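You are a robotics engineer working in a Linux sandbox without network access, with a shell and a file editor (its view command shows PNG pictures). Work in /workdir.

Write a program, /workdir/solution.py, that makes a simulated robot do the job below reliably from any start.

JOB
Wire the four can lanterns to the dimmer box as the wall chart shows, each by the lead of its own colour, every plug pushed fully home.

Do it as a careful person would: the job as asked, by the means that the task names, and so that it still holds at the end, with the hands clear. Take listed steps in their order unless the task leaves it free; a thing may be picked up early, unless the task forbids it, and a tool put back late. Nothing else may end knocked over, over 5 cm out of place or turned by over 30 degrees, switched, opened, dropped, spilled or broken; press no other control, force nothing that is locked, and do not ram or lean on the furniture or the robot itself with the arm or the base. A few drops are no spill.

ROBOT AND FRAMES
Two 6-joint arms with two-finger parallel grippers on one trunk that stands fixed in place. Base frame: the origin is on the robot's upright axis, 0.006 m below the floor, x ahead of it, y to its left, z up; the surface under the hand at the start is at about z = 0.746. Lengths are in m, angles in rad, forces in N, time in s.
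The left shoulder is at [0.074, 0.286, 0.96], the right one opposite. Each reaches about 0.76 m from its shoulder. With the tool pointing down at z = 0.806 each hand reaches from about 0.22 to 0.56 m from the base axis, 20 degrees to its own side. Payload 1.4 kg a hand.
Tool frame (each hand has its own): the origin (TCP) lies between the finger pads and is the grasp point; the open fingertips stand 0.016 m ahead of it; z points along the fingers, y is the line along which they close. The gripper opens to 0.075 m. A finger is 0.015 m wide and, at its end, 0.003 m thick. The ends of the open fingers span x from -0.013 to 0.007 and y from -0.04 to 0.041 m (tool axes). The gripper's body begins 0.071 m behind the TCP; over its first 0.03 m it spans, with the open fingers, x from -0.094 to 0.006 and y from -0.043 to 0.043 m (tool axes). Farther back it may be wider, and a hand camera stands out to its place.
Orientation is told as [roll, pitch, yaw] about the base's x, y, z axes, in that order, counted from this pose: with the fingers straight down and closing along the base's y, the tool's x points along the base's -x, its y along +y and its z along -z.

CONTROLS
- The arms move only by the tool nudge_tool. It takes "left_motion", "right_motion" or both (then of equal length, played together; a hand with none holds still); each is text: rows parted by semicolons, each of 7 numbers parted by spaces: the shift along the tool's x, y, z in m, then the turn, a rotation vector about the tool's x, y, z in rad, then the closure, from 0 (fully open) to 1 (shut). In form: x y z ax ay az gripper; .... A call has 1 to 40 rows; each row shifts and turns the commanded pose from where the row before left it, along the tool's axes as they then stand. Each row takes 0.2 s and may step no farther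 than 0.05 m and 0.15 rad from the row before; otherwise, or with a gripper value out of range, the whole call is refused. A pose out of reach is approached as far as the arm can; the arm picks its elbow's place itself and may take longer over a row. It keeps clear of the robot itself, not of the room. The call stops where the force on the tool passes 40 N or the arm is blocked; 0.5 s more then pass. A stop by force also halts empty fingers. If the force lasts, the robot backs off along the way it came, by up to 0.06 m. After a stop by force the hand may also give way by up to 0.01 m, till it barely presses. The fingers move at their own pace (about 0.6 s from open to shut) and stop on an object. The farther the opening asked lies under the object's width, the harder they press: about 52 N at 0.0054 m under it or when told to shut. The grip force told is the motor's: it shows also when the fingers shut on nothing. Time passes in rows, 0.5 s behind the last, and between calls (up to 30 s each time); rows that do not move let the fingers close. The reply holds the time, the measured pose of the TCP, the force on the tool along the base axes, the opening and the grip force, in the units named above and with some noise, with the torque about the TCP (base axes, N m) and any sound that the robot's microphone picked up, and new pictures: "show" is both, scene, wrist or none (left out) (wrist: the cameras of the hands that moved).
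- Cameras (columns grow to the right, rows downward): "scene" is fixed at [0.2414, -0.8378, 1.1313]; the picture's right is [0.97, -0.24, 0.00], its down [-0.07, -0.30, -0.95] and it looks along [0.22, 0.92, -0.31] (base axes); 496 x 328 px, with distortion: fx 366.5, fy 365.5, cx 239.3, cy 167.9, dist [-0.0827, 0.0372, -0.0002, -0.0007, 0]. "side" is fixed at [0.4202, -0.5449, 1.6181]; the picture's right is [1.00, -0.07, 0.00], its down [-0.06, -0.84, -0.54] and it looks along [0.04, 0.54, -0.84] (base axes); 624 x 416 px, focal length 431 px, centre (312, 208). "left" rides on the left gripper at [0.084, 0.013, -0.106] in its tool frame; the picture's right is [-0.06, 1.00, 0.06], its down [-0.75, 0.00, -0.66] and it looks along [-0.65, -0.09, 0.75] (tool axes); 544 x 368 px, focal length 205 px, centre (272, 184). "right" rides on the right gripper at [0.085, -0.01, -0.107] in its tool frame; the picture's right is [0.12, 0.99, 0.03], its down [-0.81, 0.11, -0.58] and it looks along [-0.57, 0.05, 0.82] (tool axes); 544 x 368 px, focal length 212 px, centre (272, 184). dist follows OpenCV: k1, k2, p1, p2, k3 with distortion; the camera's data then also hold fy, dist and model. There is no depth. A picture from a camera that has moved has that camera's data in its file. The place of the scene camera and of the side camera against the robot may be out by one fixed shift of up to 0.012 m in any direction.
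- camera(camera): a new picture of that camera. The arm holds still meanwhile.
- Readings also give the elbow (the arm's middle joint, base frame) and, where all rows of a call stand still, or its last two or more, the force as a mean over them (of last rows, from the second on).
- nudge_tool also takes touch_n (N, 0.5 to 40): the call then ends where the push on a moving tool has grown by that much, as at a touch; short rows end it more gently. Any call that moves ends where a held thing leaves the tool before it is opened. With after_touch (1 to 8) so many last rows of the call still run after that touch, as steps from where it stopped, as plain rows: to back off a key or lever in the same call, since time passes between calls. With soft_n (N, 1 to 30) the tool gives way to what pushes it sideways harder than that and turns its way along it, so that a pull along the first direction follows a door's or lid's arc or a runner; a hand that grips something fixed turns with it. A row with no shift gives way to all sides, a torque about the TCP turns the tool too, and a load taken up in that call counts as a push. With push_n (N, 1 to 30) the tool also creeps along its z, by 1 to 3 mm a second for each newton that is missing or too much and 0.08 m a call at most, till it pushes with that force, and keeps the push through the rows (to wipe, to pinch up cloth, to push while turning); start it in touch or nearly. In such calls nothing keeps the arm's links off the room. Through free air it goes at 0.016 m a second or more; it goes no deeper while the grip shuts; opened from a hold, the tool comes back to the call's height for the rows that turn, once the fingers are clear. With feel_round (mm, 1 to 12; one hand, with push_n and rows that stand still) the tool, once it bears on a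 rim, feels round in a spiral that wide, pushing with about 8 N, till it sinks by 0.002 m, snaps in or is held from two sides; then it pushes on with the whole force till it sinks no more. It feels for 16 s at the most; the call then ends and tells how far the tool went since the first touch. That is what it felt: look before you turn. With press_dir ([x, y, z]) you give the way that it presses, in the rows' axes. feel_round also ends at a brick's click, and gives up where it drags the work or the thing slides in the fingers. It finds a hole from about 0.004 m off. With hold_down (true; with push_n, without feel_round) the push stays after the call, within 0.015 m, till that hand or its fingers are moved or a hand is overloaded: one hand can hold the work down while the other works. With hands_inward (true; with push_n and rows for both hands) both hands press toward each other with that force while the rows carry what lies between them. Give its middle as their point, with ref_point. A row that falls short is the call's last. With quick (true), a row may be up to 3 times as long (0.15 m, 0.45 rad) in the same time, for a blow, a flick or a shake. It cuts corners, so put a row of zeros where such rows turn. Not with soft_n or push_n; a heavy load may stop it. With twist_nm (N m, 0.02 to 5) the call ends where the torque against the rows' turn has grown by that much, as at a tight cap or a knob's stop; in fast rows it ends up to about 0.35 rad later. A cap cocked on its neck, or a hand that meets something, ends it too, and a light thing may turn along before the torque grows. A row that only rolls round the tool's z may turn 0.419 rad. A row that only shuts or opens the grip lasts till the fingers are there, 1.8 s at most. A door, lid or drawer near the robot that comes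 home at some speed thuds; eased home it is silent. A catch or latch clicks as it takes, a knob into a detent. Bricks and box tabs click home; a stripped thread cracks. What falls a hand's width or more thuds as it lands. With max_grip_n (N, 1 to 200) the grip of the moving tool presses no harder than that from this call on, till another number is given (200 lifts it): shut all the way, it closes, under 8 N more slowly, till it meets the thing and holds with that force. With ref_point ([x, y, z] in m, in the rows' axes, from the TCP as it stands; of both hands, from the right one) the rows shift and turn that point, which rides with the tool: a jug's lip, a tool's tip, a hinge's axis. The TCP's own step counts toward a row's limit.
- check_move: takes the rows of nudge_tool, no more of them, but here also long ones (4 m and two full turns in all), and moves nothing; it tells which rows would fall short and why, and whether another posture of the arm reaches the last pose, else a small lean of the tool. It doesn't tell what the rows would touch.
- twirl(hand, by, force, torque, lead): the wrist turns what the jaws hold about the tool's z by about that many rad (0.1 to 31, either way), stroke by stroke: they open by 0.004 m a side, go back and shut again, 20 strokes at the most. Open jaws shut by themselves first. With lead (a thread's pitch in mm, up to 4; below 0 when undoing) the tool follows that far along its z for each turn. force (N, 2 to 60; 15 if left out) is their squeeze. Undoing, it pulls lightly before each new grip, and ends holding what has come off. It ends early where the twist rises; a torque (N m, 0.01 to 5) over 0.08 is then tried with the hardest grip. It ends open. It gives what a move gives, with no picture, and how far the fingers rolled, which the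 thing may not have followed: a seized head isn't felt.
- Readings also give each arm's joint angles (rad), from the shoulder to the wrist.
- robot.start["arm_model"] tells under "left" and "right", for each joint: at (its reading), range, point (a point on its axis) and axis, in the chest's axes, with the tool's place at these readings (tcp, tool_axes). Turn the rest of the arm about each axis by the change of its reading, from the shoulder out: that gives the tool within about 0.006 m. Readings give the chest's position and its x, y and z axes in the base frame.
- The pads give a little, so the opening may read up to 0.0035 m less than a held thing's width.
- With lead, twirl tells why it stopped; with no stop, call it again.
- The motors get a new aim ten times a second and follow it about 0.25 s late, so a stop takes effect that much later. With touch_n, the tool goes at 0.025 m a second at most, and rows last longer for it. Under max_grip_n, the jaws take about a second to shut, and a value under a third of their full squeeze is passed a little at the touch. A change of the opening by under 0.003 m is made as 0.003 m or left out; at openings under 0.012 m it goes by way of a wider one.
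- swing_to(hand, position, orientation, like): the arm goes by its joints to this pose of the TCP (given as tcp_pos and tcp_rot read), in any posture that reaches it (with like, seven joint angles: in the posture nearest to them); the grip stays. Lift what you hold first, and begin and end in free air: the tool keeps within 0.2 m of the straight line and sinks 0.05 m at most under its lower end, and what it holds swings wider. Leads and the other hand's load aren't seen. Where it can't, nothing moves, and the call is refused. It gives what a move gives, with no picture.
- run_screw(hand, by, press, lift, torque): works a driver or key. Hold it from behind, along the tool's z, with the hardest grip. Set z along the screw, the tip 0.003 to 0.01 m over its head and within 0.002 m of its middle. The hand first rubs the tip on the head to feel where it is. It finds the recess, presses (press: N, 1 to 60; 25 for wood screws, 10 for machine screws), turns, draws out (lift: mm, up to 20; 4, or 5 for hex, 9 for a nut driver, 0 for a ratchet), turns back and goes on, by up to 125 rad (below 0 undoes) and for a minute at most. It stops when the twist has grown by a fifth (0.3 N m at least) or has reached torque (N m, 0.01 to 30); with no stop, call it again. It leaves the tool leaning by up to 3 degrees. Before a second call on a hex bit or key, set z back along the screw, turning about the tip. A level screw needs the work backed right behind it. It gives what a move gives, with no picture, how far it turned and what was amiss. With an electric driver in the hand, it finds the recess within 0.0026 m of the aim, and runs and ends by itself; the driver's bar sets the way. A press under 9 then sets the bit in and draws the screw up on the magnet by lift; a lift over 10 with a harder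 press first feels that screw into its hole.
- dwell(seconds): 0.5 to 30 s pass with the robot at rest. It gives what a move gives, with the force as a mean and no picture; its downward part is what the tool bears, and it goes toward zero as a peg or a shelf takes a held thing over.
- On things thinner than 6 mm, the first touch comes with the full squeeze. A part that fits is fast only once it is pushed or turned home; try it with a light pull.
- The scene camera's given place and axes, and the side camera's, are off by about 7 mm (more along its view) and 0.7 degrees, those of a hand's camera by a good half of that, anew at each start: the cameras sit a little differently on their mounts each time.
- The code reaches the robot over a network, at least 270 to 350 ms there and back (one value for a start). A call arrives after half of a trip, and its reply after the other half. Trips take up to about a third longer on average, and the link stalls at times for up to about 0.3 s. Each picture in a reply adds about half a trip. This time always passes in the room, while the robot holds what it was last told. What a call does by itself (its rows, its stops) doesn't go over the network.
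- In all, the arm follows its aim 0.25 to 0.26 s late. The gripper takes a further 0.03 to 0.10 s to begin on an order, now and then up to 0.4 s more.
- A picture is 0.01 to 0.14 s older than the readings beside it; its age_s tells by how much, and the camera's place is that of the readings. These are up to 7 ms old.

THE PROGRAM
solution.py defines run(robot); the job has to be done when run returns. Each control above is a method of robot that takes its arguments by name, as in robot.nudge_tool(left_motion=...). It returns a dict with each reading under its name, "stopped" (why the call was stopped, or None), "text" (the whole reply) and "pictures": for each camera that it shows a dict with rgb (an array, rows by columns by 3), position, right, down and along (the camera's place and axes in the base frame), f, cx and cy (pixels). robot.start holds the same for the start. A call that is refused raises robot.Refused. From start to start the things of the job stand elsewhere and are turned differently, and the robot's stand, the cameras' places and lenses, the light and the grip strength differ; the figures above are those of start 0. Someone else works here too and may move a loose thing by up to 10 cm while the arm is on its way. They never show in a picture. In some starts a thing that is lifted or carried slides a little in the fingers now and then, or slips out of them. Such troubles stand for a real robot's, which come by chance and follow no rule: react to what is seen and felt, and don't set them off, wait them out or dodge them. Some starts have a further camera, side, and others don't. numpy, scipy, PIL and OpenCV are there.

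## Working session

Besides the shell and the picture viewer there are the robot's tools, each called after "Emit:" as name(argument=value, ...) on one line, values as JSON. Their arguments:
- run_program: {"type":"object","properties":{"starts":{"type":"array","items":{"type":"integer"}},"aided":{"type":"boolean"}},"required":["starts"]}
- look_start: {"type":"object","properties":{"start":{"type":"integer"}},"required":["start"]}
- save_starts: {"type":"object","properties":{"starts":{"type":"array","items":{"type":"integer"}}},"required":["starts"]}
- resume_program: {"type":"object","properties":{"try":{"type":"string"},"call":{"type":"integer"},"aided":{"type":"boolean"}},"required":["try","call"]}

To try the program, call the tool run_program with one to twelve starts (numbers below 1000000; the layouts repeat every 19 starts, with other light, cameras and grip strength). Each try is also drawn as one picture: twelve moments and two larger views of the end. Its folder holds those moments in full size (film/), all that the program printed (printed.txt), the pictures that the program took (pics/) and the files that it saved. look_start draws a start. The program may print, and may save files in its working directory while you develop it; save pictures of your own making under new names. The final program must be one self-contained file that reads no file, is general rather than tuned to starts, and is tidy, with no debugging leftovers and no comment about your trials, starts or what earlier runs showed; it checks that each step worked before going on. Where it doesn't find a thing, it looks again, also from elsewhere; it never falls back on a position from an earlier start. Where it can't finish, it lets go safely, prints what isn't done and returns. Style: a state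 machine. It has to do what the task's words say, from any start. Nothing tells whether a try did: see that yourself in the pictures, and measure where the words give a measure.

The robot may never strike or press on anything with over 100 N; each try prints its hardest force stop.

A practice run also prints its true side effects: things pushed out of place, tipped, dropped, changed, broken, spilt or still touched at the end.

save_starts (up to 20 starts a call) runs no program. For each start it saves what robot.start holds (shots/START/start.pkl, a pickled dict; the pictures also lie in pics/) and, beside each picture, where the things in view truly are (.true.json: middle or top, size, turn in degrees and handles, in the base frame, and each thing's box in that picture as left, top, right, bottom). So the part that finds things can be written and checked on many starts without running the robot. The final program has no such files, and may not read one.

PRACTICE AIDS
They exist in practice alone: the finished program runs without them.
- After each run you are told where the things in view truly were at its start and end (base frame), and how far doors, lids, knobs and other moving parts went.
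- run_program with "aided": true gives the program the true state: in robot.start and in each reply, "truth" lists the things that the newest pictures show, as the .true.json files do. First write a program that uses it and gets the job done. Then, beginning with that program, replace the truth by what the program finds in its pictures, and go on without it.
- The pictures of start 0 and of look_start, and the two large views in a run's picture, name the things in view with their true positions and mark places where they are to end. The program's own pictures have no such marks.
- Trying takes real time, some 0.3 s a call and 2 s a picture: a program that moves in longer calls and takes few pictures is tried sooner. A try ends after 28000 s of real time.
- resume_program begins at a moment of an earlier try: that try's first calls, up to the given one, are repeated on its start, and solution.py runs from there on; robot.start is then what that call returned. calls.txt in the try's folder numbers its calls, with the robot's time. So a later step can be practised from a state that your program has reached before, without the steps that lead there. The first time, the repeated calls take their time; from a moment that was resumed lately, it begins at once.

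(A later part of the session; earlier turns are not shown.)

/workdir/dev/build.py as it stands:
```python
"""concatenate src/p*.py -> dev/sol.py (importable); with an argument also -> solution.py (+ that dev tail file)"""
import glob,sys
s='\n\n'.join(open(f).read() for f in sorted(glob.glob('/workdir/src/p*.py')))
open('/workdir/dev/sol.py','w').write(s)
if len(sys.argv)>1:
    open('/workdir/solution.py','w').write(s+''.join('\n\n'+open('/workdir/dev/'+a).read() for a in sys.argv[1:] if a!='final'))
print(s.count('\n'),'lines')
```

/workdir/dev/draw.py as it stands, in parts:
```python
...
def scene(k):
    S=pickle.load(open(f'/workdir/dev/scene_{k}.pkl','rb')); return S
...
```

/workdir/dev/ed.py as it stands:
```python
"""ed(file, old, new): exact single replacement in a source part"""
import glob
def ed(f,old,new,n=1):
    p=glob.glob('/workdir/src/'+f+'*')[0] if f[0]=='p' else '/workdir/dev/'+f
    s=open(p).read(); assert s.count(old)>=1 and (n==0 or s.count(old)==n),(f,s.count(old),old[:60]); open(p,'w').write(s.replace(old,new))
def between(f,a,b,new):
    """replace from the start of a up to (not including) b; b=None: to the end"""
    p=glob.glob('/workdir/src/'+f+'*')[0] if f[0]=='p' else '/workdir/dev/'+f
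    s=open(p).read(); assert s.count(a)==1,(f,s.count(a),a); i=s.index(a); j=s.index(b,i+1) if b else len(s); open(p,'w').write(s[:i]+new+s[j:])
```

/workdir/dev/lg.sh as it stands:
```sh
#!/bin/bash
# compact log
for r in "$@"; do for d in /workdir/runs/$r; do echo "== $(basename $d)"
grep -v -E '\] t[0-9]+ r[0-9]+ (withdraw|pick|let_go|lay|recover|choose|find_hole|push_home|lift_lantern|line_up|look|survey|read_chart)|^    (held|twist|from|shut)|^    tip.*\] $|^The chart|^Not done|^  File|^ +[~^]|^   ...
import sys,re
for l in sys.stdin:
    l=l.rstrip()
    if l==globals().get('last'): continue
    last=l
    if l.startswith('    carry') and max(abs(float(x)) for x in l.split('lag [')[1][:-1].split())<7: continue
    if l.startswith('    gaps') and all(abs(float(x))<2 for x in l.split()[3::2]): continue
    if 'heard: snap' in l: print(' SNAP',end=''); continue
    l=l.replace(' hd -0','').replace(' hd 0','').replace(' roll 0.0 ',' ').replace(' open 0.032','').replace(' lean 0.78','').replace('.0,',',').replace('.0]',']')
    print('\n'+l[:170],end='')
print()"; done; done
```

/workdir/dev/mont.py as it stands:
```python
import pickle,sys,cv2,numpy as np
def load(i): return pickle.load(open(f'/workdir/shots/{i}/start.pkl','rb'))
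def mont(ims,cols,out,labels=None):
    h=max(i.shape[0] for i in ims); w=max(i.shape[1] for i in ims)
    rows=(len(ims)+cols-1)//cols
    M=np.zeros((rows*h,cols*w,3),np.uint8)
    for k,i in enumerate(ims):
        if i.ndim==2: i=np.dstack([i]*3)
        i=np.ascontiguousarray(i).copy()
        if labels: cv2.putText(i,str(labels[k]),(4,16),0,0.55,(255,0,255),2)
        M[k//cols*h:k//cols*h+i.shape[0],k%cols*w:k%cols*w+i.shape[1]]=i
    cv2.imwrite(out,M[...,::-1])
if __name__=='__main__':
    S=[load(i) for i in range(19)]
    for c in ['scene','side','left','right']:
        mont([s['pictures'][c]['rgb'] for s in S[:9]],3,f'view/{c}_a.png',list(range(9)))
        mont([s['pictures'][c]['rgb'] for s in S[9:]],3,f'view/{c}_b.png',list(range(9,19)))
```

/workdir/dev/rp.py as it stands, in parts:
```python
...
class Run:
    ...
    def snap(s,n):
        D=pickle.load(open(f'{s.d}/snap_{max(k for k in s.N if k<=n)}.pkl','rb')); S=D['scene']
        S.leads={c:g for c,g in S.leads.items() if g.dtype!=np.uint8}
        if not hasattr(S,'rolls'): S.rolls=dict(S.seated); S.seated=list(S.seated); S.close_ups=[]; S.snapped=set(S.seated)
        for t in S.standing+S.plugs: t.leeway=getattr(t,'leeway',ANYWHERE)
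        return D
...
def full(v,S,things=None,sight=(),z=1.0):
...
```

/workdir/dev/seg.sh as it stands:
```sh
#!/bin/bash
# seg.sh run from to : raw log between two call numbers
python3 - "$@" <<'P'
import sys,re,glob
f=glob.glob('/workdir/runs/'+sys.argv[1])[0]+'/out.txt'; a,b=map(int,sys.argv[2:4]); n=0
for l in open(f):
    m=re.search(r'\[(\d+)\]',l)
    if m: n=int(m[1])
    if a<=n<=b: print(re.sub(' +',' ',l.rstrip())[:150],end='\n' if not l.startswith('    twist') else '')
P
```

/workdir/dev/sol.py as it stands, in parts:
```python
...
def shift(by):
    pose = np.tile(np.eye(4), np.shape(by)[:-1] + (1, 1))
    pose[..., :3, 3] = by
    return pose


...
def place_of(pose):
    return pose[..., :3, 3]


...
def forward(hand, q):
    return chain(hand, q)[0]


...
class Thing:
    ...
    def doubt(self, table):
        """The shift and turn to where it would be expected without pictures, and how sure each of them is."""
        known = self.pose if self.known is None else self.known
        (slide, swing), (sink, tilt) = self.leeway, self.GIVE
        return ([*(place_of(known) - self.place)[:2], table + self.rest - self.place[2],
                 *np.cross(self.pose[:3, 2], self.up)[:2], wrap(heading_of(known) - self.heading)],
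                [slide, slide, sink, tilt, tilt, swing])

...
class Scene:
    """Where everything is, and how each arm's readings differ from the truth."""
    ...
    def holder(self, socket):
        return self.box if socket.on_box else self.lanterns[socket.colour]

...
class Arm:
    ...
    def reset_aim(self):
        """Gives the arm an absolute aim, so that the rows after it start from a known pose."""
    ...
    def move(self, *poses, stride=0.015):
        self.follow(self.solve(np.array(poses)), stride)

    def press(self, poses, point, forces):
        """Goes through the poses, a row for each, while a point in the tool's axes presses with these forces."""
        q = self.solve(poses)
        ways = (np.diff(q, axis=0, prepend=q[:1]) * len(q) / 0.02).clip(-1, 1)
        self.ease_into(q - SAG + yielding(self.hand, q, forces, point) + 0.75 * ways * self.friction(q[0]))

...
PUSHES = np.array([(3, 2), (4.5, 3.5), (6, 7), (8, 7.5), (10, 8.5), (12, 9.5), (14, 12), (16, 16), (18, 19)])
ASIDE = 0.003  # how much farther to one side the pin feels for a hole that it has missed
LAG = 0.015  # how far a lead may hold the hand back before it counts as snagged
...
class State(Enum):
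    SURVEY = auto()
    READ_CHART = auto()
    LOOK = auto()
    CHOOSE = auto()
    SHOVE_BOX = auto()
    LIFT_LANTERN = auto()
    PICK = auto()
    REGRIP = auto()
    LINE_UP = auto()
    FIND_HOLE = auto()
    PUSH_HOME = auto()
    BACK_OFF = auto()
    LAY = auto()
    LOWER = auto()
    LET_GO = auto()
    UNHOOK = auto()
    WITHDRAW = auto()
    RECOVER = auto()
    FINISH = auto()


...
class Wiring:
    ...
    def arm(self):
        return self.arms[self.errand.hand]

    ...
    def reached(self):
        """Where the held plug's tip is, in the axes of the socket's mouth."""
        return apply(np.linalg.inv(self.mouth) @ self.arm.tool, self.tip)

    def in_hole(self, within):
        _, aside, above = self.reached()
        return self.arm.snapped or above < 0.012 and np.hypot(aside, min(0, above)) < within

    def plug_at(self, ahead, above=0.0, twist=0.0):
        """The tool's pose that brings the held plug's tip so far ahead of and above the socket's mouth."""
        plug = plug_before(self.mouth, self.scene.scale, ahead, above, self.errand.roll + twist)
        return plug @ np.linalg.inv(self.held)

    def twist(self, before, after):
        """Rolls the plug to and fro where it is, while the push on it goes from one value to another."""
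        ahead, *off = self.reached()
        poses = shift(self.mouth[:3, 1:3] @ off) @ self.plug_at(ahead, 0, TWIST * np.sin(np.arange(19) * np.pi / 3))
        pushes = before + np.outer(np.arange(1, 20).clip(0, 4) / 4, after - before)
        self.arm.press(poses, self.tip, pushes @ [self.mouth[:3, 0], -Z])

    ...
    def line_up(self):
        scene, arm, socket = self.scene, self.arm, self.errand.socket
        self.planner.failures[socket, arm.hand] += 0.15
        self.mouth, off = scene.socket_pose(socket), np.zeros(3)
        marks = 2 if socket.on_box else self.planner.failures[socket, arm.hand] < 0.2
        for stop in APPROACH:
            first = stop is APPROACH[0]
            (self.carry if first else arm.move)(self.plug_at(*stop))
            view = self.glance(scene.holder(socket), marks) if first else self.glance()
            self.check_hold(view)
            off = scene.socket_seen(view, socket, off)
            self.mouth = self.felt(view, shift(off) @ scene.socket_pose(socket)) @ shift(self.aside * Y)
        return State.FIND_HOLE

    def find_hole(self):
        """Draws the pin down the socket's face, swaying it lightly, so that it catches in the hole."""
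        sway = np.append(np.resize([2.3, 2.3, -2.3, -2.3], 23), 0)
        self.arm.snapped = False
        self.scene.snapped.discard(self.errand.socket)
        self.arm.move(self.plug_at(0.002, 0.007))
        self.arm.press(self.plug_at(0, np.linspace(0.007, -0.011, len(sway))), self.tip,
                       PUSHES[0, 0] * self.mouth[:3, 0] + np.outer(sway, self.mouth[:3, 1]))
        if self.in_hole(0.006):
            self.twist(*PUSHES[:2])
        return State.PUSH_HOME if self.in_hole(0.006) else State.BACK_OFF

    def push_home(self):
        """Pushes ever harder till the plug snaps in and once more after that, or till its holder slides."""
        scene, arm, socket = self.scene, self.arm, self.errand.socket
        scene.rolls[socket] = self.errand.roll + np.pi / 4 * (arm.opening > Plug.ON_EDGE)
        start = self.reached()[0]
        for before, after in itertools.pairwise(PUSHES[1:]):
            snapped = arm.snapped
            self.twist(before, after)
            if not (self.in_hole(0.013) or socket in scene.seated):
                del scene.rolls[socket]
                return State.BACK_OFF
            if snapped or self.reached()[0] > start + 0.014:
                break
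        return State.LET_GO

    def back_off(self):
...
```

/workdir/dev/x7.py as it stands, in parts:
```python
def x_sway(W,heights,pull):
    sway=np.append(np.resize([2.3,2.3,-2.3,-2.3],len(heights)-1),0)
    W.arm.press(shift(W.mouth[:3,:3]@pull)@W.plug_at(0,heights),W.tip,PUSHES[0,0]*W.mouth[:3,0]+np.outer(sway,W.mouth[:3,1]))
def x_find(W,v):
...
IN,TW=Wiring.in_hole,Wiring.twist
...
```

Emit:
resume_program(try="051_start386", call=159)

```text
start 386: the program ran to its end; ended at 744 s after 103 calls; force stops 0; side effects: blue lead a is still touched; picture: runs/057_start386/film.png
truly, at the start (base frame, m): green lead middle [0.29, -0.053, 0.746]; green plug middle [0.339, 0.138, 0.75], turned -106.0 degrees; green plug middle [0.32, -0.241, 0.75], turned -69.0 degrees; red lead middle [0.388, 0.053, 0.746]; red plug middle [0.425, 0.265, 0.75], turned -137.0 degrees; red plug middle [0.355, -0.16, 0.75], turned -45.0 degrees; blue lead middle [0.432, 0.016, 0.746]; blue plug middle [0.495, 0.233, 0.75], turned 115.0 degrees; blue plug middle [0.413, -0.213, 0.75], turned 133.0 degrees; yellow lead middle [0.493, -0.074, 0.746]; yellow plug middle [0.502, 0.155, 0.75], turned -133.0 degrees; yellow plug middle [0.448, -0.28, 0.75], turned -91.0 degrees; green can lantern middle [0.565, -0.185, 0.83], turned -44.0 degrees; red can lantern middle [0.546, 0.333, 0.83], turned -103.0 degrees; blue can lantern middle [0.541, -0.346, 0.83], turned -116.0 degrees; dimmer box middle [0.636, 0.012, 0.783], turned -26.0 degrees
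truly, at the end (base frame, m): green lead middle [0.29, -0.053, 0.746]; green plug middle [0.339, 0.138, 0.75], turned -106.0 degrees; green plug middle [0.32, -0.241, 0.75], turned -69.0 degrees; red lead middle [0.388, 0.053, 0.746]; red plug middle [0.425, 0.265, 0.75], turned -137.0 degrees; red plug middle [0.354, -0.16, 0.75], turned -44.0 degrees; blue lead middle [0.453, -0.122, 0.773]; blue plug middle [0.606, -0.07, 0.855], turned 18.0 degrees; blue plug middle [0.416, -0.251, 0.75], turned 26.0 degrees; yellow lead middle [0.495, -0.073, 0.746]; yellow plug middle [0.502, 0.157, 0.75], turned -135.0 degrees; yellow plug middle [0.448, -0.28, 0.75], turned -92.0 degrees; dimmer box middle [0.623, -0.001, 0.783], turned -38.0 degrees; green can lantern middle [0.653, -0.264, 0.83], turned -117.0 degrees; yellow can lantern middle [0.569, 0.187, 0.83], turned -89.0 degrees; blue can lantern middle [0.541, -0.346, 0.83], turned -116.0 degrees
CRASH
seated 0 errands 3 setbacks 0
```

```bash
cd /workdir; cat runs/057_start386/x.txt; tail -3 runs/057_start386/out.txt
```

```text
(0, 0, 0) 0 OK   from [-5. -0.3 6.2] s [ 2.4 0.2 -2.2] w [ 4.3 0.6 -2.8]
(0, 0, 0) 1 OK   from [-5.4 0.5 5.6] t [-0.4 3.5 3.8] s [ 2.7 -0.1 0.3] w [ 4.3 0.5 -0. ]
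(0, 0, 0) 2 OK   from [-5.7 1.5 5.2] t [-0.8 1.3 3.8] t [0.6 3.4 2.3] s [ 1.7 0.5 -0.8] w [ 3.5 1. -1.3]
(-6, 0, 2) 0 OK   from [-5.1 0.8 6.6] s [ 6.5 1.1 -0.5] w [ 9.1 1.6 -1.1]
(-6, 0, 2) 1 OK   from [-6.9 0.8 2.1] t [ 5.4 4.7 10.9] s [ 2. -0. -0.2] w [ 4.1 0.4 -0.7]
(-6, 0, 2) 2 OK   from [-5.7 1.2 6.6] t [5.8 5.9 8.9] t [ 0.7 3.6 10.4] s [ 2.7 0.5 -1.4] w [ 4.4 0.9 -1.8]
(6, 0, -2) 0 OK   from [-6.3 -0. 1.9] s [-3.2 0.4 1.8] w [-2.6 0.7 1.3]
  File "solution.py", line 1335, in follow
    raise Setback(f"something holds the {self.hand} hand back")
sol.Setback: something holds the right hand back
```

```bash
cd /workdir; tail -48 runs/057_start386/out.txt | cut -c1-140
```

```text
    held [196] -0.6 1.7 w 0.0112
    held [198] -0.4 2.3 w 0.0112
[203] t566 r244 back_off
[206] t580 r276 line_up
    carry [208] lag [-0.3 -0.6  0.6]
    held [209] -0.6 1.7 w 0.0112
    held [211] 0.0 -0.6 w 0.0112
    held [213] 0.0 -0.6 w 0.0112
[216] t604 r325 back_off
[219] t619 r355 line_up
    carry [221] lag [-0.4 -1.3 -0.5]
    held [222] -0.6 1.7 w 0.0112
    held [224] -0.4 1.7 w 0.0112
    held [226] -0.6 1.7 w 0.0112
[230] t646 r409 back_off
[233] t660 r439 line_up
    carry [235] lag [-1.3 -2.5  1.2]
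    held [236] -2.8 1.7 w 0.0112
    held [238] -3.6 -1.1 w 0.0112
    held [240] 0.2 -0.6 w 0.0112
[245] t690 r496 back_off
[248] t704 r523 line_up
    carry [250] lag [ 0.3 -1.8  3. ]
    held [251] -2.6 2.3 w 0.0112
    held [253] -0.2 0.0 w 0.0112
    held [255] -0.6 1.7 w 0.0112
[258] t729 r563 back_off
[261] t741 r589 line_up
Traceback (most recent call last):
  File "solution.py", line 2356, in run
    try: W=Wiring(Spy(robot)); body(W)
                               ~~~~^^^
  File "solution.py", line 2387, in body
    W.line_up(); W.arm.snapped=False
    ~~~~~~~~~^^
  File "solution.py", line 2303, in g
    r=f(self,*a,**k)
  File "solution.py", line 2149, in line_up
    (self.carry if first else arm.move)(self.plug_at(*stop))
    ~~~~~~~~~~~~~~~~~~~~~~~~~~~~~~~~~~~^^^^^^^^^^^^^^^^^^^^^
  File "solution.py", line 2303, in g
    r=f(self,*a,**k)
  File "solution.py", line 1992, in carry
    arm.follow(route, 0.025, lag)
    ~~~~~~~~~~^^^^^^^^^^^^^^^^^^^
  File "solution.py", line 1335, in follow
    raise Setback(f"something holds the {self.hand} hand back")
sol.Setback: something holds the right hand back
```

```bash
cd /workdir/dev; python3 - <<'P'
from ed import *
between('x7.py',"    for k in range(v):","    ok=IN(W,.006)\n","""    if v:
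        x_sway(W,np.full(8,.008),pull); r=W.reached(); o+=f' t {r*1000}'
        W.mouth=W.mouth@shift((r[0]-.0005)*np.array([1,0,-.3]))
    x_sway(W,np.linspace(.007,-.011,24),pull); o+=f' s {W.reached()*1000}'
    if v==2:
        x_sway(W,np.r_[np.linspace(-.013,.009,19),np.linspace(.009,-.011,20)],pull); o+=f' s {W.reached()*1000}'
""")
between('x7.py',"            W.line_up(); W.arm","CASES=[","""            try:
                W.line_up(); W.arm.snapped=False
                ok,o=x_find(W,v); print(inj,v,'OK  ' if ok else 'MISS',' '.join(o.split()),file=log)
                W.misses=0; W.back_off(); W.aside=0
            except Setback as e:
                print(e,file=log); W.arm.reset_aim(); W.alarms[W.scene.holder(W.errand.socket).whereabouts]=9
                if not W.holding: return
""")
between('x7.py',"INJ=[",None,"INJ=[(0,0,0),(-6,0,2),(-2,4,0),(-2,-4,0),(-2,2,3),(0,-2,-3),(6,0,-2)]; VARS=(0,1,2)\n")
P
cd ..; python3 dev/build.py log.py x7.py
```

```text
2280 lines
```

Emit:
resume_program(try="052_start578", call=315)

```text
start 578: the program ran to its end; ended at 1763 s after 296 calls; force stops 0; side effects: yellow lead a is still touched; picture: runs/058_start578/film.png
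truly, at the start (base frame, m): green lead middle [0.262, 0.014, 0.735]; green plug middle [0.357, 0.199, 0.739], turned -120.0 degrees; green plug middle [0.295, -0.195, 0.739], turned -53.0 degrees; red lead middle [0.408, -0.096, 0.735]; red plug middle [0.389, 0.121, 0.739], turned 60.0 degrees; red plug middle [0.468, -0.302, 0.739], turned 11.0 degrees; blue lead middle [0.371, -0.038, 0.737]; blue plug middle [0.388, 0.17, 0.739], turned -39.0 degrees; blue plug middle [0.352, -0.251, 0.739], turned 110.0 degrees; yellow lead middle [0.462, -0.119, 0.735]; yellow plug middle [0.425, 0.107, 0.739], turned -100.0 degrees; yellow plug middle [0.499, -0.345, 0.739], turned -98.0 degrees; blue can lantern middle [0.589, -0.358, 0.814], turned -43.0 degrees; green can lantern middle [0.608, -0.221, 0.814], turned -86.0 degrees; red can lantern middle [0.445, 0.248, 0.814], turned -94.0 degrees; dimmer box middle [0.555, -0.049, 0.77], turned -41.0 degrees
truly, at the end (base frame, m): green lead middle [0.415, -0.162, 0.746]; green plug middle [0.475, -0.058, 0.77], turned 22.0 degrees; green plug middle [0.555, -0.224, 0.77], turned 151.0 degrees; red lead middle [0.397, -0.098, 0.735]; red plug middle [0.39, 0.122, 0.739], turned 53.0 degrees; red plug middle [0.468, -0.302, 0.739], turned 8.0 degrees; blue lead middle [0.459, -0.288, 0.751]; blue plug middle [0.528, -0.105, 0.77], turned -21.0 degrees; blue plug middle [0.552, -0.396, 0.769], turned -115.0 degrees; yellow lead middle [0.439, -0.104, 0.747]; yellow plug middle [0.472, 0.057, 0.773], turned 104.0 degrees; yellow plug middle [0.555, -0.128, 0.77], turned 101.0 degrees; yellow can lantern middle [0.557, 0.085, 0.814], turned -71.0 degrees; dimmer box middle [0.555, -0.048, 0.77], turned -41.0 degrees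; red can lantern middle [0.459, 0.25, 0.814], turned -70.0 degrees; green can lantern middle [0.608, -0.221, 0.814], turned -86.0 degrees
seated 5 errands 7 setbacks 0
```

```bash
cd /workdir; cat runs/058_start578/x.txt; tail -3 runs/058_start578/out.txt
```

```text
(0, 0, 0) 0 MISS from [-4.7 -3.3 2.3] s [ 1.8 3.8 -1.2] w [ 6.1 -20.8 -29. ]
(0, 0, 0) 1 MISS from [-5.3 -3. 8.1] t [2.2 1.2 7.7] s [ 0.5 5.3 -0.2] w [ 5.8 -18.3 -25.2]
(0, 0, 0) 2 OK   from [-5.9 0.1 6.1] t [ 2.7 -0.8 8.6] s [ 2.7 -1.7 1.4] s [ 3.1 -0.8 1.4] w [ 5.3 -1.5 2.5]
(-6, 0, 2) 0 OK   from [-7.1 -1.3 4.8] s [ 8.7 -1. -1.8] w [12.2 -1.5 -1.2]
(-6, 0, 2) 1 MISS from [-6.1 0.2 6.9] t [ 8.2 -1.8 11.3] s [ 1.4 0.9 -5.4] w [ 4.4 -20.7 -26.2]
(-6, 0, 2) 2 OK   from [-7.2 -1.1 8.8] t [ 8.8 -4.5 10.6] s [ 3.8 -2.4 3.6] s [ 3.8 -2.3 3.6] w [ 5.3 -3. 5. ]
(-2, 4, 0) 0 MISS from [-8. -0.8 8.8] s [ 4.5 -0.9 -1.3] w [ 8.6 -28.9 -25.6]
(-2, 4, 0) 1 MISS from [-8.1 -1.1 10.3] t [ 4.4 -0.1 11.4] s [ 1.6 -1. -4.2] w [ 4.3 -25. -24.1]
(-2, 4, 0) 2 OK   from [-8.9 -1. 9.2] t [ 4.8 -1.4 11.8] s [ 2.9 -3.6 2.7] s [ 3. -3.5 2.6] w [ 4.2 -5.4 3.7]
(-2, -4, 0) 0 MISS from [-6.7 -1.1 10.3] s [ 5. -0.3 -0.3] w [ 8.5 -30.4 -24.5]
(-2, -4, 0) 1 OK   from [-8.5 -2. 6.4] t [ 4.5 0.1 13.1] s [2.2 2.7 0.7] w [3.9 1.6 1.5]
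(-2, -4, 0) 2 OK   from [-7.4 0.1 10.4] t [ 4.5 -1.3 12.3] s [2. 1.1 3.8] s [ 2.2 -1.4 3.5] w [ 3.3 -2.9 5. ]
(-2, 2, 3) 0 MISS from [-7.4 -1.1 9.2] s [ 5.4 -1.7 -0.3] w [ 7.1 -6.1 0.6]
(-2, 2, 3) 1 MISS from [-7.3 -1.8 11.4] t [ 4.4 -1.5 11.4] s [ 3. -3.1 0.8] w [ 3.5 -6.8 1.7]
(-2, 2, 3) 2 MISS from [-7.1 0.5 9.1] t [ 4.1 0.4 14.4] s [ 2.4 -2.8 -2.4] s [ 2.1 -6.5 -2.7]
(0, -2, -3) 0 OK   from [-5.6 -4. 9.4] s [ 4.9 -0.4 4. ] w [1.9 0.2 5. ]
(0, -2, -3) 1 OK   from [-5.5 -1.4 7.7] t [ 2.8 -0.6 11.1] s [ 3.3 -0.3 3.2] w [ 2. -0.1 2.9]
(0, -2, -3) 2 OK   from [-5.5 -0.2 11.8] t [ 4.3 -1.4 10. ] s [2.8 1. 5.6] s [4.3 1.4 6. ] w [2.6 1.8 5.8]
(6, 0, -2) 0 OK   from [-9.1 -0.1 8.8] s [ 1.3 -0.1 3.5] w [-0.4 -1.7 3.1]
(6, 0, -2) 1 OK   from [-8.2 -1.6 11.5] t [-1.4 -1.1 5.6] s [3.2 0. 3.1] w [ 1.5 -0.5 3.2]
(6, 0, -2) 2 OK   from [-10.7 -0.7 6.2] t [-0.7 -1.1 5.4] s [ 2.1 -0.8 2.9] s [ 3.1 -1.2 3. ] w [ 0.2 -2.9 2.9]
    held [601] -1.6 0.0 w 0.0104
    held [603] -1.4 0.0 w 0.0104
[609] t1753 r1802 back_off
```

```bash
cd /workdir/dev; python3 - <<'P'
from ed import *
between('x7.py',"    if v==2:","    ok=IN(W,.006)\n","""    for k,amp in enumerate((1.5,1.5,2.8,2.8)):
        b=W.reached(); x_sway(W,np.linspace(.009,-.011,20)[::1 if k%2 else -1],pull,amp); o+=f' {"ud"[k%2]} {W.reached()*1000}'
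        if abs(W.reached()-b)[2]<.002: break
    W.mouth=W.mouth@shift((W.reached()+b)/2*(0,1,1))
""")
ed('x7.py',"def x_sway(W,heights,pull):\n    sway=np.append(np.resize([2.3,2.3,-2.3,-2.3]","def x_sway(W,heights,pull,a=2.3):\n    sway=np.append(np.resize([a,a,-a,-a]")
between('x7.py',"INJ=[",None,"INJ=[(0,0,0),(0,0,0),(-6,0,2),(-2,4,0),(-2,-4,0),(-2,2,3),(0,-2,-3),(0,2,0),(0,-2,0),(-9,0,3),(0,7,0),(0,-7,0),(6,0,-2)]; VARS=(1,)\n")
P
cd ..; python3 dev/build.py log.py x7.py
```

```text
2280 lines
```

Emit:
resume_program(try="052_start578", call=315)

```text
start 578: the program ran to its end; ended at 1700 s after 232 calls; force stops 0; side effects: yellow lead a is still touched; picture: runs/059_start578/film.png
truly, at the start (base frame, m): green lead middle [0.262, 0.014, 0.735]; green plug middle [0.357, 0.199, 0.739], turned -120.0 degrees; green plug middle [0.295, -0.195, 0.739], turned -53.0 degrees; red lead middle [0.408, -0.096, 0.735]; red plug middle [0.389, 0.121, 0.739], turned 60.0 degrees; red plug middle [0.468, -0.302, 0.739], turned 11.0 degrees; blue lead middle [0.371, -0.038, 0.737]; blue plug middle [0.388, 0.17, 0.739], turned -39.0 degrees; blue plug middle [0.352, -0.251, 0.739], turned 110.0 degrees; yellow lead middle [0.462, -0.119, 0.735]; yellow plug middle [0.425, 0.107, 0.739], turned -100.0 degrees; yellow plug middle [0.499, -0.345, 0.739], turned -98.0 degrees; blue can lantern middle [0.589, -0.358, 0.814], turned -43.0 degrees; green can lantern middle [0.608, -0.221, 0.814], turned -86.0 degrees; red can lantern middle [0.445, 0.248, 0.814], turned -94.0 degrees; dimmer box middle [0.555, -0.049, 0.77], turned -41.0 degrees
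truly, at the end (base frame, m): green lead middle [0.412, -0.163, 0.746]; green plug middle [0.475, -0.057, 0.77], turned 8.0 degrees; green plug middle [0.555, -0.224, 0.77], turned 148.0 degrees; red lead middle [0.393, -0.099, 0.735]; red plug middle [0.39, 0.12, 0.739], turned 46.0 degrees; red plug middle [0.468, -0.302, 0.739], turned 7.0 degrees; blue lead middle [0.459, -0.288, 0.751]; blue plug middle [0.528, -0.104, 0.77], turned -15.0 degrees; blue plug middle [0.552, -0.396, 0.769], turned -116.0 degrees; yellow lead middle [0.423, -0.119, 0.748]; yellow plug middle [0.42, 0.045, 0.771], turned 111.0 degrees; yellow plug middle [0.554, -0.127, 0.77], turned 98.0 degrees; yellow can lantern middle [0.488, 0.074, 0.814], turned -59.0 degrees; dimmer box middle [0.555, -0.048, 0.77], turned -42.0 degrees; red can lantern middle [0.459, 0.25, 0.814], turned -70.0 degrees; green can lantern middle [0.608, -0.221, 0.814], turned -86.0 degrees
seated 5 errands 7 setbacks 0
```

Emit:
resume_program(try="051_start384", call=192)

```text
start 384: the program ran to its end; ended at 1331 s after 231 calls; force stops 0; side effects: green lead a is still touched; picture: runs/060_start384/film.png
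truly, at the start (base frame, m): green lead middle [0.356, -0.007, 0.745]; green plug middle [0.336, 0.206, 0.748], turned -68.0 degrees; green plug middle [0.397, -0.213, 0.748], turned -41.0 degrees; red lead middle [0.406, -0.07, 0.745]; red plug middle [0.493, 0.126, 0.748], turned -138.0 degrees; red plug middle [0.319, -0.274, 0.748], turned -87.0 degrees; blue lead middle [0.471, -0.007, 0.744]; blue plug middle [0.442, 0.221, 0.748], turned 169.0 degrees; blue plug middle [0.5, -0.234, 0.748], turned -84.0 degrees; yellow lead middle [0.486, -0.195, 0.744]; yellow plug middle [0.532, 0.029, 0.748], turned 73.0 degrees; yellow plug middle [0.442, -0.421, 0.748], turned 177.0 degrees; dimmer box middle [0.528, -0.107, 0.782], turned -100.0 degrees; blue can lantern middle [0.535, -0.443, 0.823], turned -101.0 degrees; green can lantern middle [0.602, -0.301, 0.823], turned -92.0 degrees; red can lantern middle [0.599, 0.177, 0.823], turned -96.0 degrees
truly, at the end (base frame, m): green lead middle [0.367, -0.078, 0.754]; green plug middle [0.516, -0.047, 0.787], turned -73.0 degrees; green plug middle [0.398, -0.24, 0.748], turned -75.0 degrees; red lead middle [0.403, -0.068, 0.745]; red plug middle [0.498, 0.135, 0.748], turned -95.0 degrees; red plug middle [0.319, -0.274, 0.748], turned -147.0 degrees; blue lead middle [0.496, -0.028, 0.744]; blue plug middle [0.445, 0.195, 0.748], turned 126.0 degrees; blue plug middle [0.542, -0.25, 0.748], turned 47.0 degrees; yellow lead middle [0.52, -0.205, 0.744]; yellow plug middle [0.536, 0.017, 0.748], turned 10.0 degrees; yellow plug middle [0.443, -0.419, 0.748], turned 132.0 degrees; dimmer box middle [0.594, -0.124, 0.782], turned -107.0 degrees; yellow can lantern middle [0.639, 0.031, 0.823], turned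 -96.0 degrees; red can lantern middle [0.599, 0.177, 0.823], turned -96.0 degrees; green can lantern middle [0.602, -0.301, 0.823], turned -92.0 degrees
seated 0 errands 5 setbacks 0
```

```bash
cd /workdir; cat runs/059_start578/x.txt runs/060*/x.txt
```

```text
(0, 0, 0) 1 OK   from [-4.7 -1.3 4.6] t [ 2.6 -1.3 6.1] s [ 0.4 2.4 -0.7] u [ 1.6 -1.7 3.2] d [ 2.1 -1.9 0. ] u [ 2.5 -1.9 2.9] d [ 2. -2. 0.3] w [ 4.2 -0.6 -0.7]
(0, 0, 0) 1 OK   from [-7.3 -1.9 0.1] t [ 2.3 1.8 11.5] s [0.2 4.1 0.8] u [ 1.8 -0.7 3.1] d [ 1.6 -1.1 -0.2] u [ 1.7 -1.1 2.9] d [ 1.9 -1.5 -0.1] w [ 4.2 -0.6 -0.9]
(-6, 0, 2) 1 OK   from [-5. 5.3 6.8] t [ 7.2 -5.2 5.5] s [ 2.9 -1.5 0.8] u [ 3.3 -1.3 3.9] d [ 2.8 -1.7 1. ] u [ 2.9 -1.6 3.6] d [ 3.5 -0.6 1.2] w [ 8.1 2.5 -0.4]
(-2, 4, 0) 1 MISS from [-8.4 -4.3 -3. ] t [ 4. 5.9 15. ] s [1. 7.5 3.1] u [1.3 1.8 7.7] d [ 0.9 5.3 -0.6] u [ 1.8 2.5 10.6] d [1.9 8.5 2.4] w [ 4.6 -17.8 -31.4]
(-2, -4, 0) 1 OK   from [-4.3 2.2 2.2] t [ 4. -0.6 6. ] s [ 2.9 2.5 -0.2] u [3.1 1.7 2.7] d [2.5 1.4 0.1] u [ 2.7 -0.4 2.6] d [ 2.5 -0.7 -0.1] w [ 7.5 2.3 -0.2]
(-2, 2, 3) 1 OK   from [-5.3 2.7 4.9] t [ 3.7 4. 11.8] s [ 1.2 2. -7.5] u [ 3. -4.1 0.1] d [ 3.2 -4.2 -2.6] u [ 4. -3.3 0.3] d [ 3.5 -3.7 -2.6] w [ 6.6 -0.3 -0.7]
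(0, -2, -3) 1 OK   from [-6.5 3.4 4.1] t [ 1.7 2.3 10.2] s [3.7 1.4 2.3] u [3.4 0.1 5. ] d [5.1 1.2 2.4] u [ 4.1 -1.1 4.8] d [5.2 0.6 2.3] w [ 7.9 0.7 -0.1]
(0, 2, 0) 1 OK   from [-7.2 3.1 4.9] t [1.9 1.6 6.1] s [5.1 1.9 2.1] u [4.3 0.6 4.7] d [5.2 1.6 1.8] u [ 4.8 -1.6 4.4] d [6.4 0.7 2. ] w [ 9.6 1.6 -0.1]
(0, -2, 0) 1 OK   from [-4.9 2.4 5.9] t [2.6 0.4 4.1] s [4.6 3.5 1.1] u [3.3 1.1 3.5] d [4.2 2. 1.1] u [ 3.7 -0.5 3.3] d [4.9 1.5 1. ] w [ 6.3 0.3 -1.7]
(-9, 0, 3) 1 OK   from [-6.4 3.1 4.9] t [10.3 -2.4 11.6] s [3.7 0.6 1.8] u [ 3.5 -0.6 4.2] d [4.7 0.8 1.9] u [ 4.3 -1.5 4.2] d [6. 1. 2.] w [ 7.4 0.3 -1.4]
(0, 7, 0) 1 MISS from [-4.2 3.4 6. ] t [1.6 4. 5.4] s [ 0.7 5.3 -6.7] u [1.1 0.3 4.4] d [ 0.9 3.9 -6.5] u [1.3 0.6 4.8] d [ 1.2 4.5 -5.1] w [ 0.6 -9.3 -18.7]
(0, -7, 0) 1 OK   from [-5.2 3.3 7. ] t [2.3 2. 6.7] s [ 2.7 4.8 -0.9] u [ 0.8 -1. 1.4] d [ 2.6 0.1 -1.1] u [ 1.6 -3.3 1.2] d [ 2.5 -1.6 -1.1] w [ 2.6 -0.3 -1.6]
(6, 0, -2) 1 OK   from [-5.2 3.7 7.8] t [-4.1 3.7 2.4] s [ 1.7 3.1 -4.5] u [ 2.6 -0.1 3.9] d [4.9 0.3 1.6] u [ 3.7 -1.7 3.9] d [ 5. -1. 1.5] w [ 5.8 -0.3 -1.6]
(0, 0, 0) 1 OK   from [-5.6 1. 5.6] t [ 7.8 -0.8 8.8] s [1.9 0.4 0. ] u [2.4 0.3 3.4] d [2.2 0.3 1. ] u [ 4.6 -0.8 7.2] d [3.7 0.1 3.7] w [ 2.9 0.9 -4.6]
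(0, 0, 0) 1 OK   from [-7.3 1.5 6. ] t [ 6.8 1.7 11.3] s [2.8 0.1 0.8] u [ 4.4 -0.3 5.8] d [ 4.2 -0.4 3.5] u [ 4.9 -0.4 5.6] d [ 4.4 -0.6 3.6] w [ 4.3 -0.3 -2.7]
(-6, 0, 2) 1 OK   from [-5. 0.7 7.9] t [12.6 -1.1 15.6] s [ 3.7 -0.4 0.8] u [ 6.4 -1.2 8.4] d [ 4.3 -0.4 2.9] u [ 5.7 -1. 8.6] d [ 4.7 -0.6 4.2] w [ 4.3 0.6 -4.8]
(-2, 4, 0) 1 OK   from [-6.4 -0.1 6.8] t [ 9.4 -0.2 16.8] s [ 2. -3.2 3.2] u [ 3.3 -3.4 6.6] d [ 2.6 -3.1 3. ] u [ 5.5 -4.2 10.4] d [ 2.9 -2.9 3.3] w [ 3.6 0. -2.9]
(-2, -4, 0) 1 OK   from [-6. 0.1 10.2] t [ 8.7 -4.4 12.9] s [4.6 2.1 5.7] u [5.2 2. 9.1] d [4.1 2.8 4.2] u [4.9 2.4 9.3] d [4.8 3.3 6.7] w [ 4.6 0.7 -4.1]
(-2, 2, 3) 1 OK   from [-8.7 -3.1 8.4] t [ 7.4 -5.5 11.7] s [ 3.8 -1.9 -0.8] u [ 6.3 -2.9 6.8] d [ 5.5 -3.1 3. ] u [ 5.5 -3.5 6.8] d [ 4.5 -2.2 1.1] w [ 5.5 0.3 -3.8]
(0, -2, -3) 1 OK   from [-11.3 -4.4 8. ] t [ 8.2 1.3 13.6] s [ 2.7 -0.1 4.6] u [ 3.1 -0.2 6.6] d [ 2.7 -0. 4.9] w [ 3.2 -0.7 -0. ]
(0, 2, 0) 1 OK   from [-8.2 -3.1 9. ] t [ 6.6 -3.9 12.8] s [ 2.6 -2.2 1.8] u [ 4. -3.4 9.7] d [ 3.1 -2.1 1.8] u [ 5.3 -3.5 9.4] d [ 5.2 -3.4 6.5] w [ 5. 1. -5.4]
(0, -2, 0) 1 OK   from [-8.9 -3.9 8.7] t [ 7.3 -3.9 12.2] s [3.1 0.4 1.7] u [ 3.3 -1.5 9.7] d [ 2.9 -0.6 3.3] u [ 4.1 -1.6 9.5] d [ 4.8 -1.8 6.4] w [ 3.9 0.2 -4.3]
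(-9, 0, 3) 1 MISS from [-5.8 -0.5 13.2] t [ 8.5 -9.6 11.1] s [7.9 1.2 0.5] u [ 7.3 -8.5 11.2] d [ 6.6 -7.8 -4.2] u [ 6.6 -11.2 16. ] d [ 6.8 -8.9 -6.1]
(0, 7, 0) 1 OK   from [-9.2 -3.3 10.7] t [ 8.2 -3.3 14.7] s [ 1.8 -7.2 1.9] u [ 3.6 -7.7 7.1] d [ 2.4 -7.1 1.9] u [ 3. -6.8 4.7] d [ 2.5 -6.8 2.3] w [ 2.7 -1.2 -0.7]
(0, -7, 0) 1 OK   from [-11.8 -7.2 8.9] t [ 7.1 -0.1 15.1] s [5.6 3.1 6.9] u [5.1 3.1 9.3] d [5.8 3.1 7.3] w [ 5.7 -0.9 -0.7]
(6, 0, -2) 1 OK   from [-8.6 -7.5 14.9] t [ 0.4 -1.5 3.5] s [ 1.6 -1.3 1.9] u [ 1.5 -1.2 4.2] d [ 1.5 -1.1 2. ] u [ 2.5 -1.6 5.5] d [ 1.7 -1.3 2.3] w [ 1.9 -0.7 -0.2]
```

```bash
cd /workdir/dev; python3 - <<'P'
from ed import *
between('p7',"    def find_hole(self):","    def push_home(self):",'''    def find_face(self):
        """Feels for the socket's face just above the hole, since the pictures leave its distance in doubt."""
        self.arm.snapped = False
        self.scene.snapped.discard(self.errand.socket)
        self.arm.move(self.plug_at(0.002, SWEEP[0]))
        for _ in range(3):
            farther = self.sway(np.full(8, SWEEP[0]), 2.3)[0] - 0.0005
            self.mouth = self.mouth @ shift(farther * SIGHT)
            if abs(farther) < 0.006:
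                return State.FIND_HOLE
        return State.BACK_OFF

    def find_hole(self):
        """Draws the pin down the face and, unless it sinks in, up and down again to feel whether it is caught."""
        if self.sway(SWEEP, 2.3)[0] < 0.0018:
            high, low = self.sway(SWEEP[::-1], 1.5), self.sway(SWEEP, 1.5)
            if high[2] - low[2] > 0.007:
                return State.BACK_OFF
        if self.in_hole(0.007):
            self.twist(*PUSHES[:2])
        return State.PUSH_HOME if self.in_hole(0.007) else State.BACK_OFF

''')
ed('p7',"""shift(self.aside * Y)
        return State.FIND_HOLE""","""shift(self.aside * Y)
        return State.FIND_FACE""")
ed('p7',"    FIND_HOLE = auto()\n","    FIND_FACE = auto()\n    FIND_HOLE = auto()\n")
ed('p7',"    def twist(self, before, after):",'''    def sway(self, heights, force):
        """Leads the pin lightly over the socket's face, swaying it from side to side, and tells where it ends."""
        forces = force * np.append(np.resize([1, 1, -1, -1], len(heights) - 1), 0)
        self.arm.press(self.plug_at(0, heights), self.tip,
                       PUSHES[0, 0] * self.mouth[:3, 0] + np.outer(forces, self.mouth[:3, 1]))
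        return self.reached()

    def twist(self, before, after):''')
ed('p7',"ASIDE = 0.003 ","""SWEEP = np.linspace(0.008, -0.011, 24)  # the heights over a hole at which the pin feels for it
SIGHT = np.array([1, 0, -0.3])  # about the way that the camera looks at a socket, and so misjudges its place
ASIDE = 0.003 """)
P
python3 build.py; python3 t_sv.py '055_*'; bash lg.sh 055_start775 | grep -v '^    gaps.*[^f]$' | cut -c1-170 | head -60
```

```text
2300 lines
762 1 k 0.992 s 0.992 dev 0.4 plugs 8 1.7 agree 0.98 play 2.3 |  dev 0.7 plugs 8 2.5 agree 0.98 play 4.1
763 1 k 0.997 s 0.997 dev 0.8 plugs 8 0.6 agree 0.95 play 2.4 |  dev 1.3 plugs 8 1.6 agree 0.92 play 4.1
764 1 k 0.984 s 0.981 dev 1.7 plugs 8 2.2 agree 0.98 play 3.2 |  dev 1.3 plugs 8 2.1 agree 0.98 play 5.3
765 1 k 1.001 s 0.998 dev 1.1 plugs 8 3.0 agree 0.98 play 2.3 |  dev 1.2 plugs 8 2.3 agree 0.97 play 3.6
766 1 k 0.995 s 0.997 dev 0.6 plugs 8 1.9 agree 0.98 play 2.0 |  dev 0.6 plugs 8 2.0 agree 0.98 play 3.5
767 1 k 0.999 s 0.997 dev 0.9 plugs 8 1.3 agree 0.98 play 1.8 |  dev 1.1 plugs 8 2.8 agree 0.97 play 2.9
768 1 k 0.997 s 0.994 dev 1.3 plugs 8 1.7 agree 0.98 play 1.5 |  dev 1.6 plugs 8 2.2 agree 0.93 play 2.9
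770 1 k 1.001 s 0.995 dev 0.5 plugs 8 0.8 agree 0.97 play 1.6 |  dev 0.8 plugs 8 2.7 agree 0.96 play 2.7
772 1 k 1.000 s 1.001 dev 0.6 plugs 8 1.8 agree 0.97 play 2.3 |  dev 1.0 plugs 8 2.7 agree 0.96 play 3.2
775 1 k 0.997 s 0.997 dev 0.4 plugs 8 1.5 agree 0.95 play 2.3 |  dev 0.6 plugs 8 1.2 agree 0.94 play 3.1
776 1 k 0.999 s 1.001 dev 0.5 plugs 8 1.0 agree 0.98 play 2.4 |  dev 0.5 plugs 8 2.0 agree 0.99 play 3.5
778 1 k 0.998 s 0.994 dev 1.6 plugs 8 2.0 agree 0.97 play 1.8 |  dev 1.6 plugs 8 1.8 agree 0.95 play 3.4
== 055_start775

 => 58 right blue lantern [ 412 -356] -1 -> ([412, -356], 24) cost 0.95 lean 0.80 hd -60 open 0.075
LIFT_LANTERN: the right arm stopped: stopped in row 6 (right hand): the held thing left the tool; the commanded pose is now the measured one
 => 98 right blue lantern [ 408 -356] -1 -> ([408, -356], 23) cost 1.46 lean 0.80 hd -60 open 0.075
 => 124 right blue lantern [ 409 -357] 21 -> ([424, -357], 21) cost 1.87 lean 0.80 hd -90 open 0.075
 => 150 left yellow plug [412 145] 40 -> yL cost 0.81 SNAP
 => 197 right yellow plug [ 396 -241] -70 -> yB cost 0.30 SNAP
 => 245 right red plug [ 307 -262] -69 -> rB cost 1.05 SNAP
 => 294 right blue plug [386 172] 50 -> bB cost 1.46 SNAP
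 => 343 right red plug [298 192] 84 -> rL cost 0.61 lean 0.86 roll 0.5 SNAP
 => 394 right blue plug [ 231 -263] -118 -> ([280, -360], -84) cost 1.59 lean 0.20 hd 180
PICK: the right arm stopped: stopped in row 1 (right hand): the force on the tool passed its limit at 40 N (the readings are from after the stop); the commanded pose is n
 => 443 right blue plug [ 230 -263] -119 -> ([280, -360], -83) cost 2.09 lean 0.20 hd 180
 => 483 right blue plug [ 285 -366] -78 -> bL cost 0.44 SNAP
 => 540 left green plug [206 259] 141 -> ([340, 240], 56) cost 2.10 lean 0.35 hd 180
 => 579 left green plug [342 239] 55 -> gB cost 0.98 SNAP
 => 627 right green plug [ 231 -123] -41 -> ([260, -340], -57) cost 1.89 lean 0.35
 => 665 right green plug [ 266 -341] -61 -> gL cost 0.35 SNAP
[712] t1702 r1863 finish
All four lanterns are wired.
```

```bash
cd /workdir/dev; bash seg.sh 055_start775 394 470; python3 - <<'P'
from rp import *
R=Run('055_start775'); S=R.snap(394)['scene']
for m in R.mv:
    if 394<=m[1]<=410 or 443<=m[1]<=458:
        T=forward(m[0],m[4]+S.offsets[m[0]]); C=forward(m[0],m[5]+S.offsets[m[0]])
        print(m[1],m[0],(place_of(T)-S.table*Z)*1000,(place_of(C)-place_of(T))*1000,'w',m[6],'F',m[7],'q',np.round(m[4],2).tolist())
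P
```

```text
[394] t968 r1107 choose
 => 394 right blue plug [ 231 -263] -118 -> ([280.0, -360.0], -84) cost 1.59 lean 0.20 hd 180 roll 0.0 open 0.032
[394] t968 r1107 pick
 ! 399 stopped in row 1 (right hand): the force on the tool passed its limit at 40 N (the readings are from after the stop); the commanded pose is now
PICK: the right arm stopped: stopped in row 1 (right hand): the force on the tool passed its limit at 40 N (the readings are from after the stop); the
[399] t980 r1115 recover
[401] t982 r1117 lower
[402] t990 r1122 let_go
[405] t995 r1125 withdraw
[415] t1015 r1134 look
 gaps 6 yL 0.1 yB -0.2 rB 0.4 bB 0.5 rL 0.9
 gaps 12 yL 0.0 yB -0.4 rB -0.1 bB -0.1 rL 0.2
[443] t1091 r1197 choose
 => 443 right blue plug [ 230 -263] -119 -> ([280.0, -360.0], -83) cost 2.09 lean 0.20 hd 180 roll 0.0 open 0.032
[443] t1091 r1197 pick
 shut [448] [1.4] w 0.0108
[449] t1108 r1212 lay
 carry [453] lag [ 0. -0.4 0.2]
[454] t1119 r1235 let_go
[457] t1124 r1240 withdraw
[469] t1147 r1251 look
 gaps 6 yL 0.0 yB -0.1 rB 0.4 bB 0.5 rL 0.8
394 right [ 301.  -430.   246.1] [-0.5 -0.5  0.4] w 0.0219 F [-0.1 -0.1  0.2] q [-0.45, 0.02, 1.79, 1.15, 1.42, -0.78]
395 right [ 300.9 -430.1  246. ] [-0.4 -0.3  0.5] w 0.0317 F [0.2 0.8 0.8] q [-0.45, 0.02, 1.79, 1.15, 1.42, -0.79]
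396 right [ 231.  -264.4   74.1] [2.1 4.7 0.6] w 0.0317 F [ 2.7 -1.3 -0.8] q [0.22, -0.15, 2.68, 0.39, 1.36, -0.83]
398 right [ 231.7 -260.2   16.2] [-3.1 -0.8 -4.5] w 0.0317 F [-1.3 -1.5  9.3] q [0.26, 0.15, 2.77, 0.0, 1.38, -0.79]
399 right [ 229.4 -258.8   16.5] [-0.9 -2.2 -4.8] w 0.0108 F [ 1.1 -0.5  5. ] q [0.26, 0.15, 2.77, 0.01, 1.37, -0.78]
400 left [299.9 430.8 248.2] [-0.2  0.2 -0.1] w 0.0219 F [ 1.3  0.3 -0.5] q [-0.45, 0.02, 1.78, 1.19, 1.48, -0.84]
401 right [ 229.7 -258.8   16.8] [-0.4 -0.  -0.3] w 0.0117 F [ 0.2  1.4 -0.5] q [0.26, 0.15, 2.77, 0.01, 1.37, -0.78]
402 right [ 229.7 -258.7   16.1] [-0.6 -0.2 -4.1] w 0.0108 F [-2.7 -1.1  9.4] q [0.26, 0.16, 2.77, 0.01, 1.37, -0.78]
403 right [ 229.9 -258.7   16.8] [2.3 0.7 0. ] w 0.0108 F [-1.2  0.4  0.7] q [0.26, 0.15, 2.76, 0.01, 1.37, -0.78]
404 right [ 230.4 -258.3   17. ] [ 1.8  0.2 -0.1] w 0.0219 F [ 0.6 -0.9  0.3] q [0.27, 0.15, 2.76, 0.01, 1.37, -0.78]
405 right [ 229.5 -260.6   52. ] [5.4 1.8 3.8] w 0.0219 F [-0.1  1.4 -3.6] q [0.25, -0.04, 2.72, 0.25, 1.37, -0.79]
406 right [ 253.  -258.3   80. ] [4.9 0.7 5.3] w 0.0219 F [-0.3  1.7 -3.3] q [0.23, -0.06, 2.58, 0.42, 1.36, -0.81]
407 right [ 272.  -259.1  112.3] [3.2 0.1 6.1] w 0.0219 F [ 0.   2.4 -3. ] q [0.21, -0.08, 2.44, 0.58, 1.36, -0.84]
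408 right [ 269.5 -254.2  131.7] [1.  0.6 0.9] w 0.0219 F [-2.5 -1.5 -0.1] q [0.22, -0.07, 2.34, 0.7, 1.38, -0.66]
409 right [ 266.6 -245.9  152.3] [ 1.6 -0.1  0.9] w 0.0219 F [-3.2 -1.2 -1.5] q [0.25, -0.05, 2.25, 0.82, 1.4, -0.47]
410 right [ 264.6 -237.8  173.5] [ 0.9 -0.   1.6] w 0.0219 F [-3.5 -1.5 -1.7] q [0.27, -0.03, 2.15, 0.94, 1.42, -0.28]
443 right [ 301.3 -429.9  248.6] [ 0.  -0.3 -0.2] w 0.0219 F [-0.3  0.5  0. ] q [-0.45, 0.02, 1.77, 1.16, 1.42, -0.78]
444 right [ 301.3 -429.7  248.6] [ 0.  -0.5 -0.2] w 0.0317 F [ 0.8  0.5 -0.1] q [-0.45, 0.02, 1.77, 1.16, 1.42, -0.78]
445 right [ 230.7 -262.5   73.5] [0.8 3.  1. ] w 0.0317 F [ 2.6  0.3 -0.9] q [0.24, -0.14, 2.69, 0.38, 1.37, -0.8]
447 right [ 230.1 -258.1   16.3] [-2.1 -1.7 -4.7] w 0.0317 F [-1.2 -1.1  9.2] q [0.28, 0.16, 2.76, 0.01, 1.38, -0.78]
448 right [ 227.3 -256.9   16.1] [ 0.7 -2.8 -4.5] w 0.0108 F [-0.7  0.4 10.9] q [0.28, 0.15, 2.77, 0.01, 1.38, -0.77]
449 right [ 227.6 -258.2   70.3] [6.2 0.5 5.6] w 0.0108 F [ 0.3 -0.2 -2.7] q [0.28, -0.12, 2.68, 0.37, 1.38, -0.77]
450 right [ 245.3 -282.7   72.2] [1.7 0.9 0.7] w 0.0108 F [-2.2  0.9  0.1] q [0.15, -0.06, 2.62, 0.42, 1.37, -1.05]
451 right [ 262.3 -314.6   73.1] [2.5 1.1 0.5] w 0.0108 F [-3.5  1.9  0.6] q [-0.0, -0.0, 2.56, 0.49, 1.36, -1.4]
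452 right [ 273.7 -339.9   74. ] [ 2.2  1.  -0.6] w 0.0108 F [-3.5  2.   0.3] q [-0.13, 0.05, 2.5, 0.55, 1.35, -1.68]
453 right [ 279.8 -358.3   73. ] [ 2.4  0.7 -0. ] w 0.0108 F [-3.7  3.  -0.1] q [-0.22, 0.09, 2.47, 0.58, 1.34, -1.9]
454 right [ 280.5 -357.7   15.9] [-1.4  2.8 -5.9] w 0.0108 F [-1.  -0.8  5.1] q [-0.22, 0.31, 2.53, 0.29, 1.34, -1.9]
455 right [ 280.7 -358.6   16.6] [2.3 0.4 0.2] w 0.0108 F [ 1.4 -0.2  2. ] q [-0.22, 0.31, 2.53, 0.29, 1.34, -1.9]
456 right [ 283.8 -358.5   16.8] [-0.8  0.3  0. ] w 0.0216 F [1.1 0.  0.3] q [-0.22, 0.3, 2.53, 0.28, 1.33, -1.9]
457 right [ 281.5 -362.4   49.7] [ 8.2 -2.2  7.2] w 0.0219 F [ 0.3  1.7 -2.6] q [-0.24, 0.17, 2.5, 0.46, 1.33, -1.92]
458 right [ 281.8 -361.2   77.1] [ 4.9 -1.6  5.8] w 0.0219 F [ 0.4  0.2 -2.9] q [-0.23, 0.09, 2.44, 0.6, 1.33, -1.89]
```

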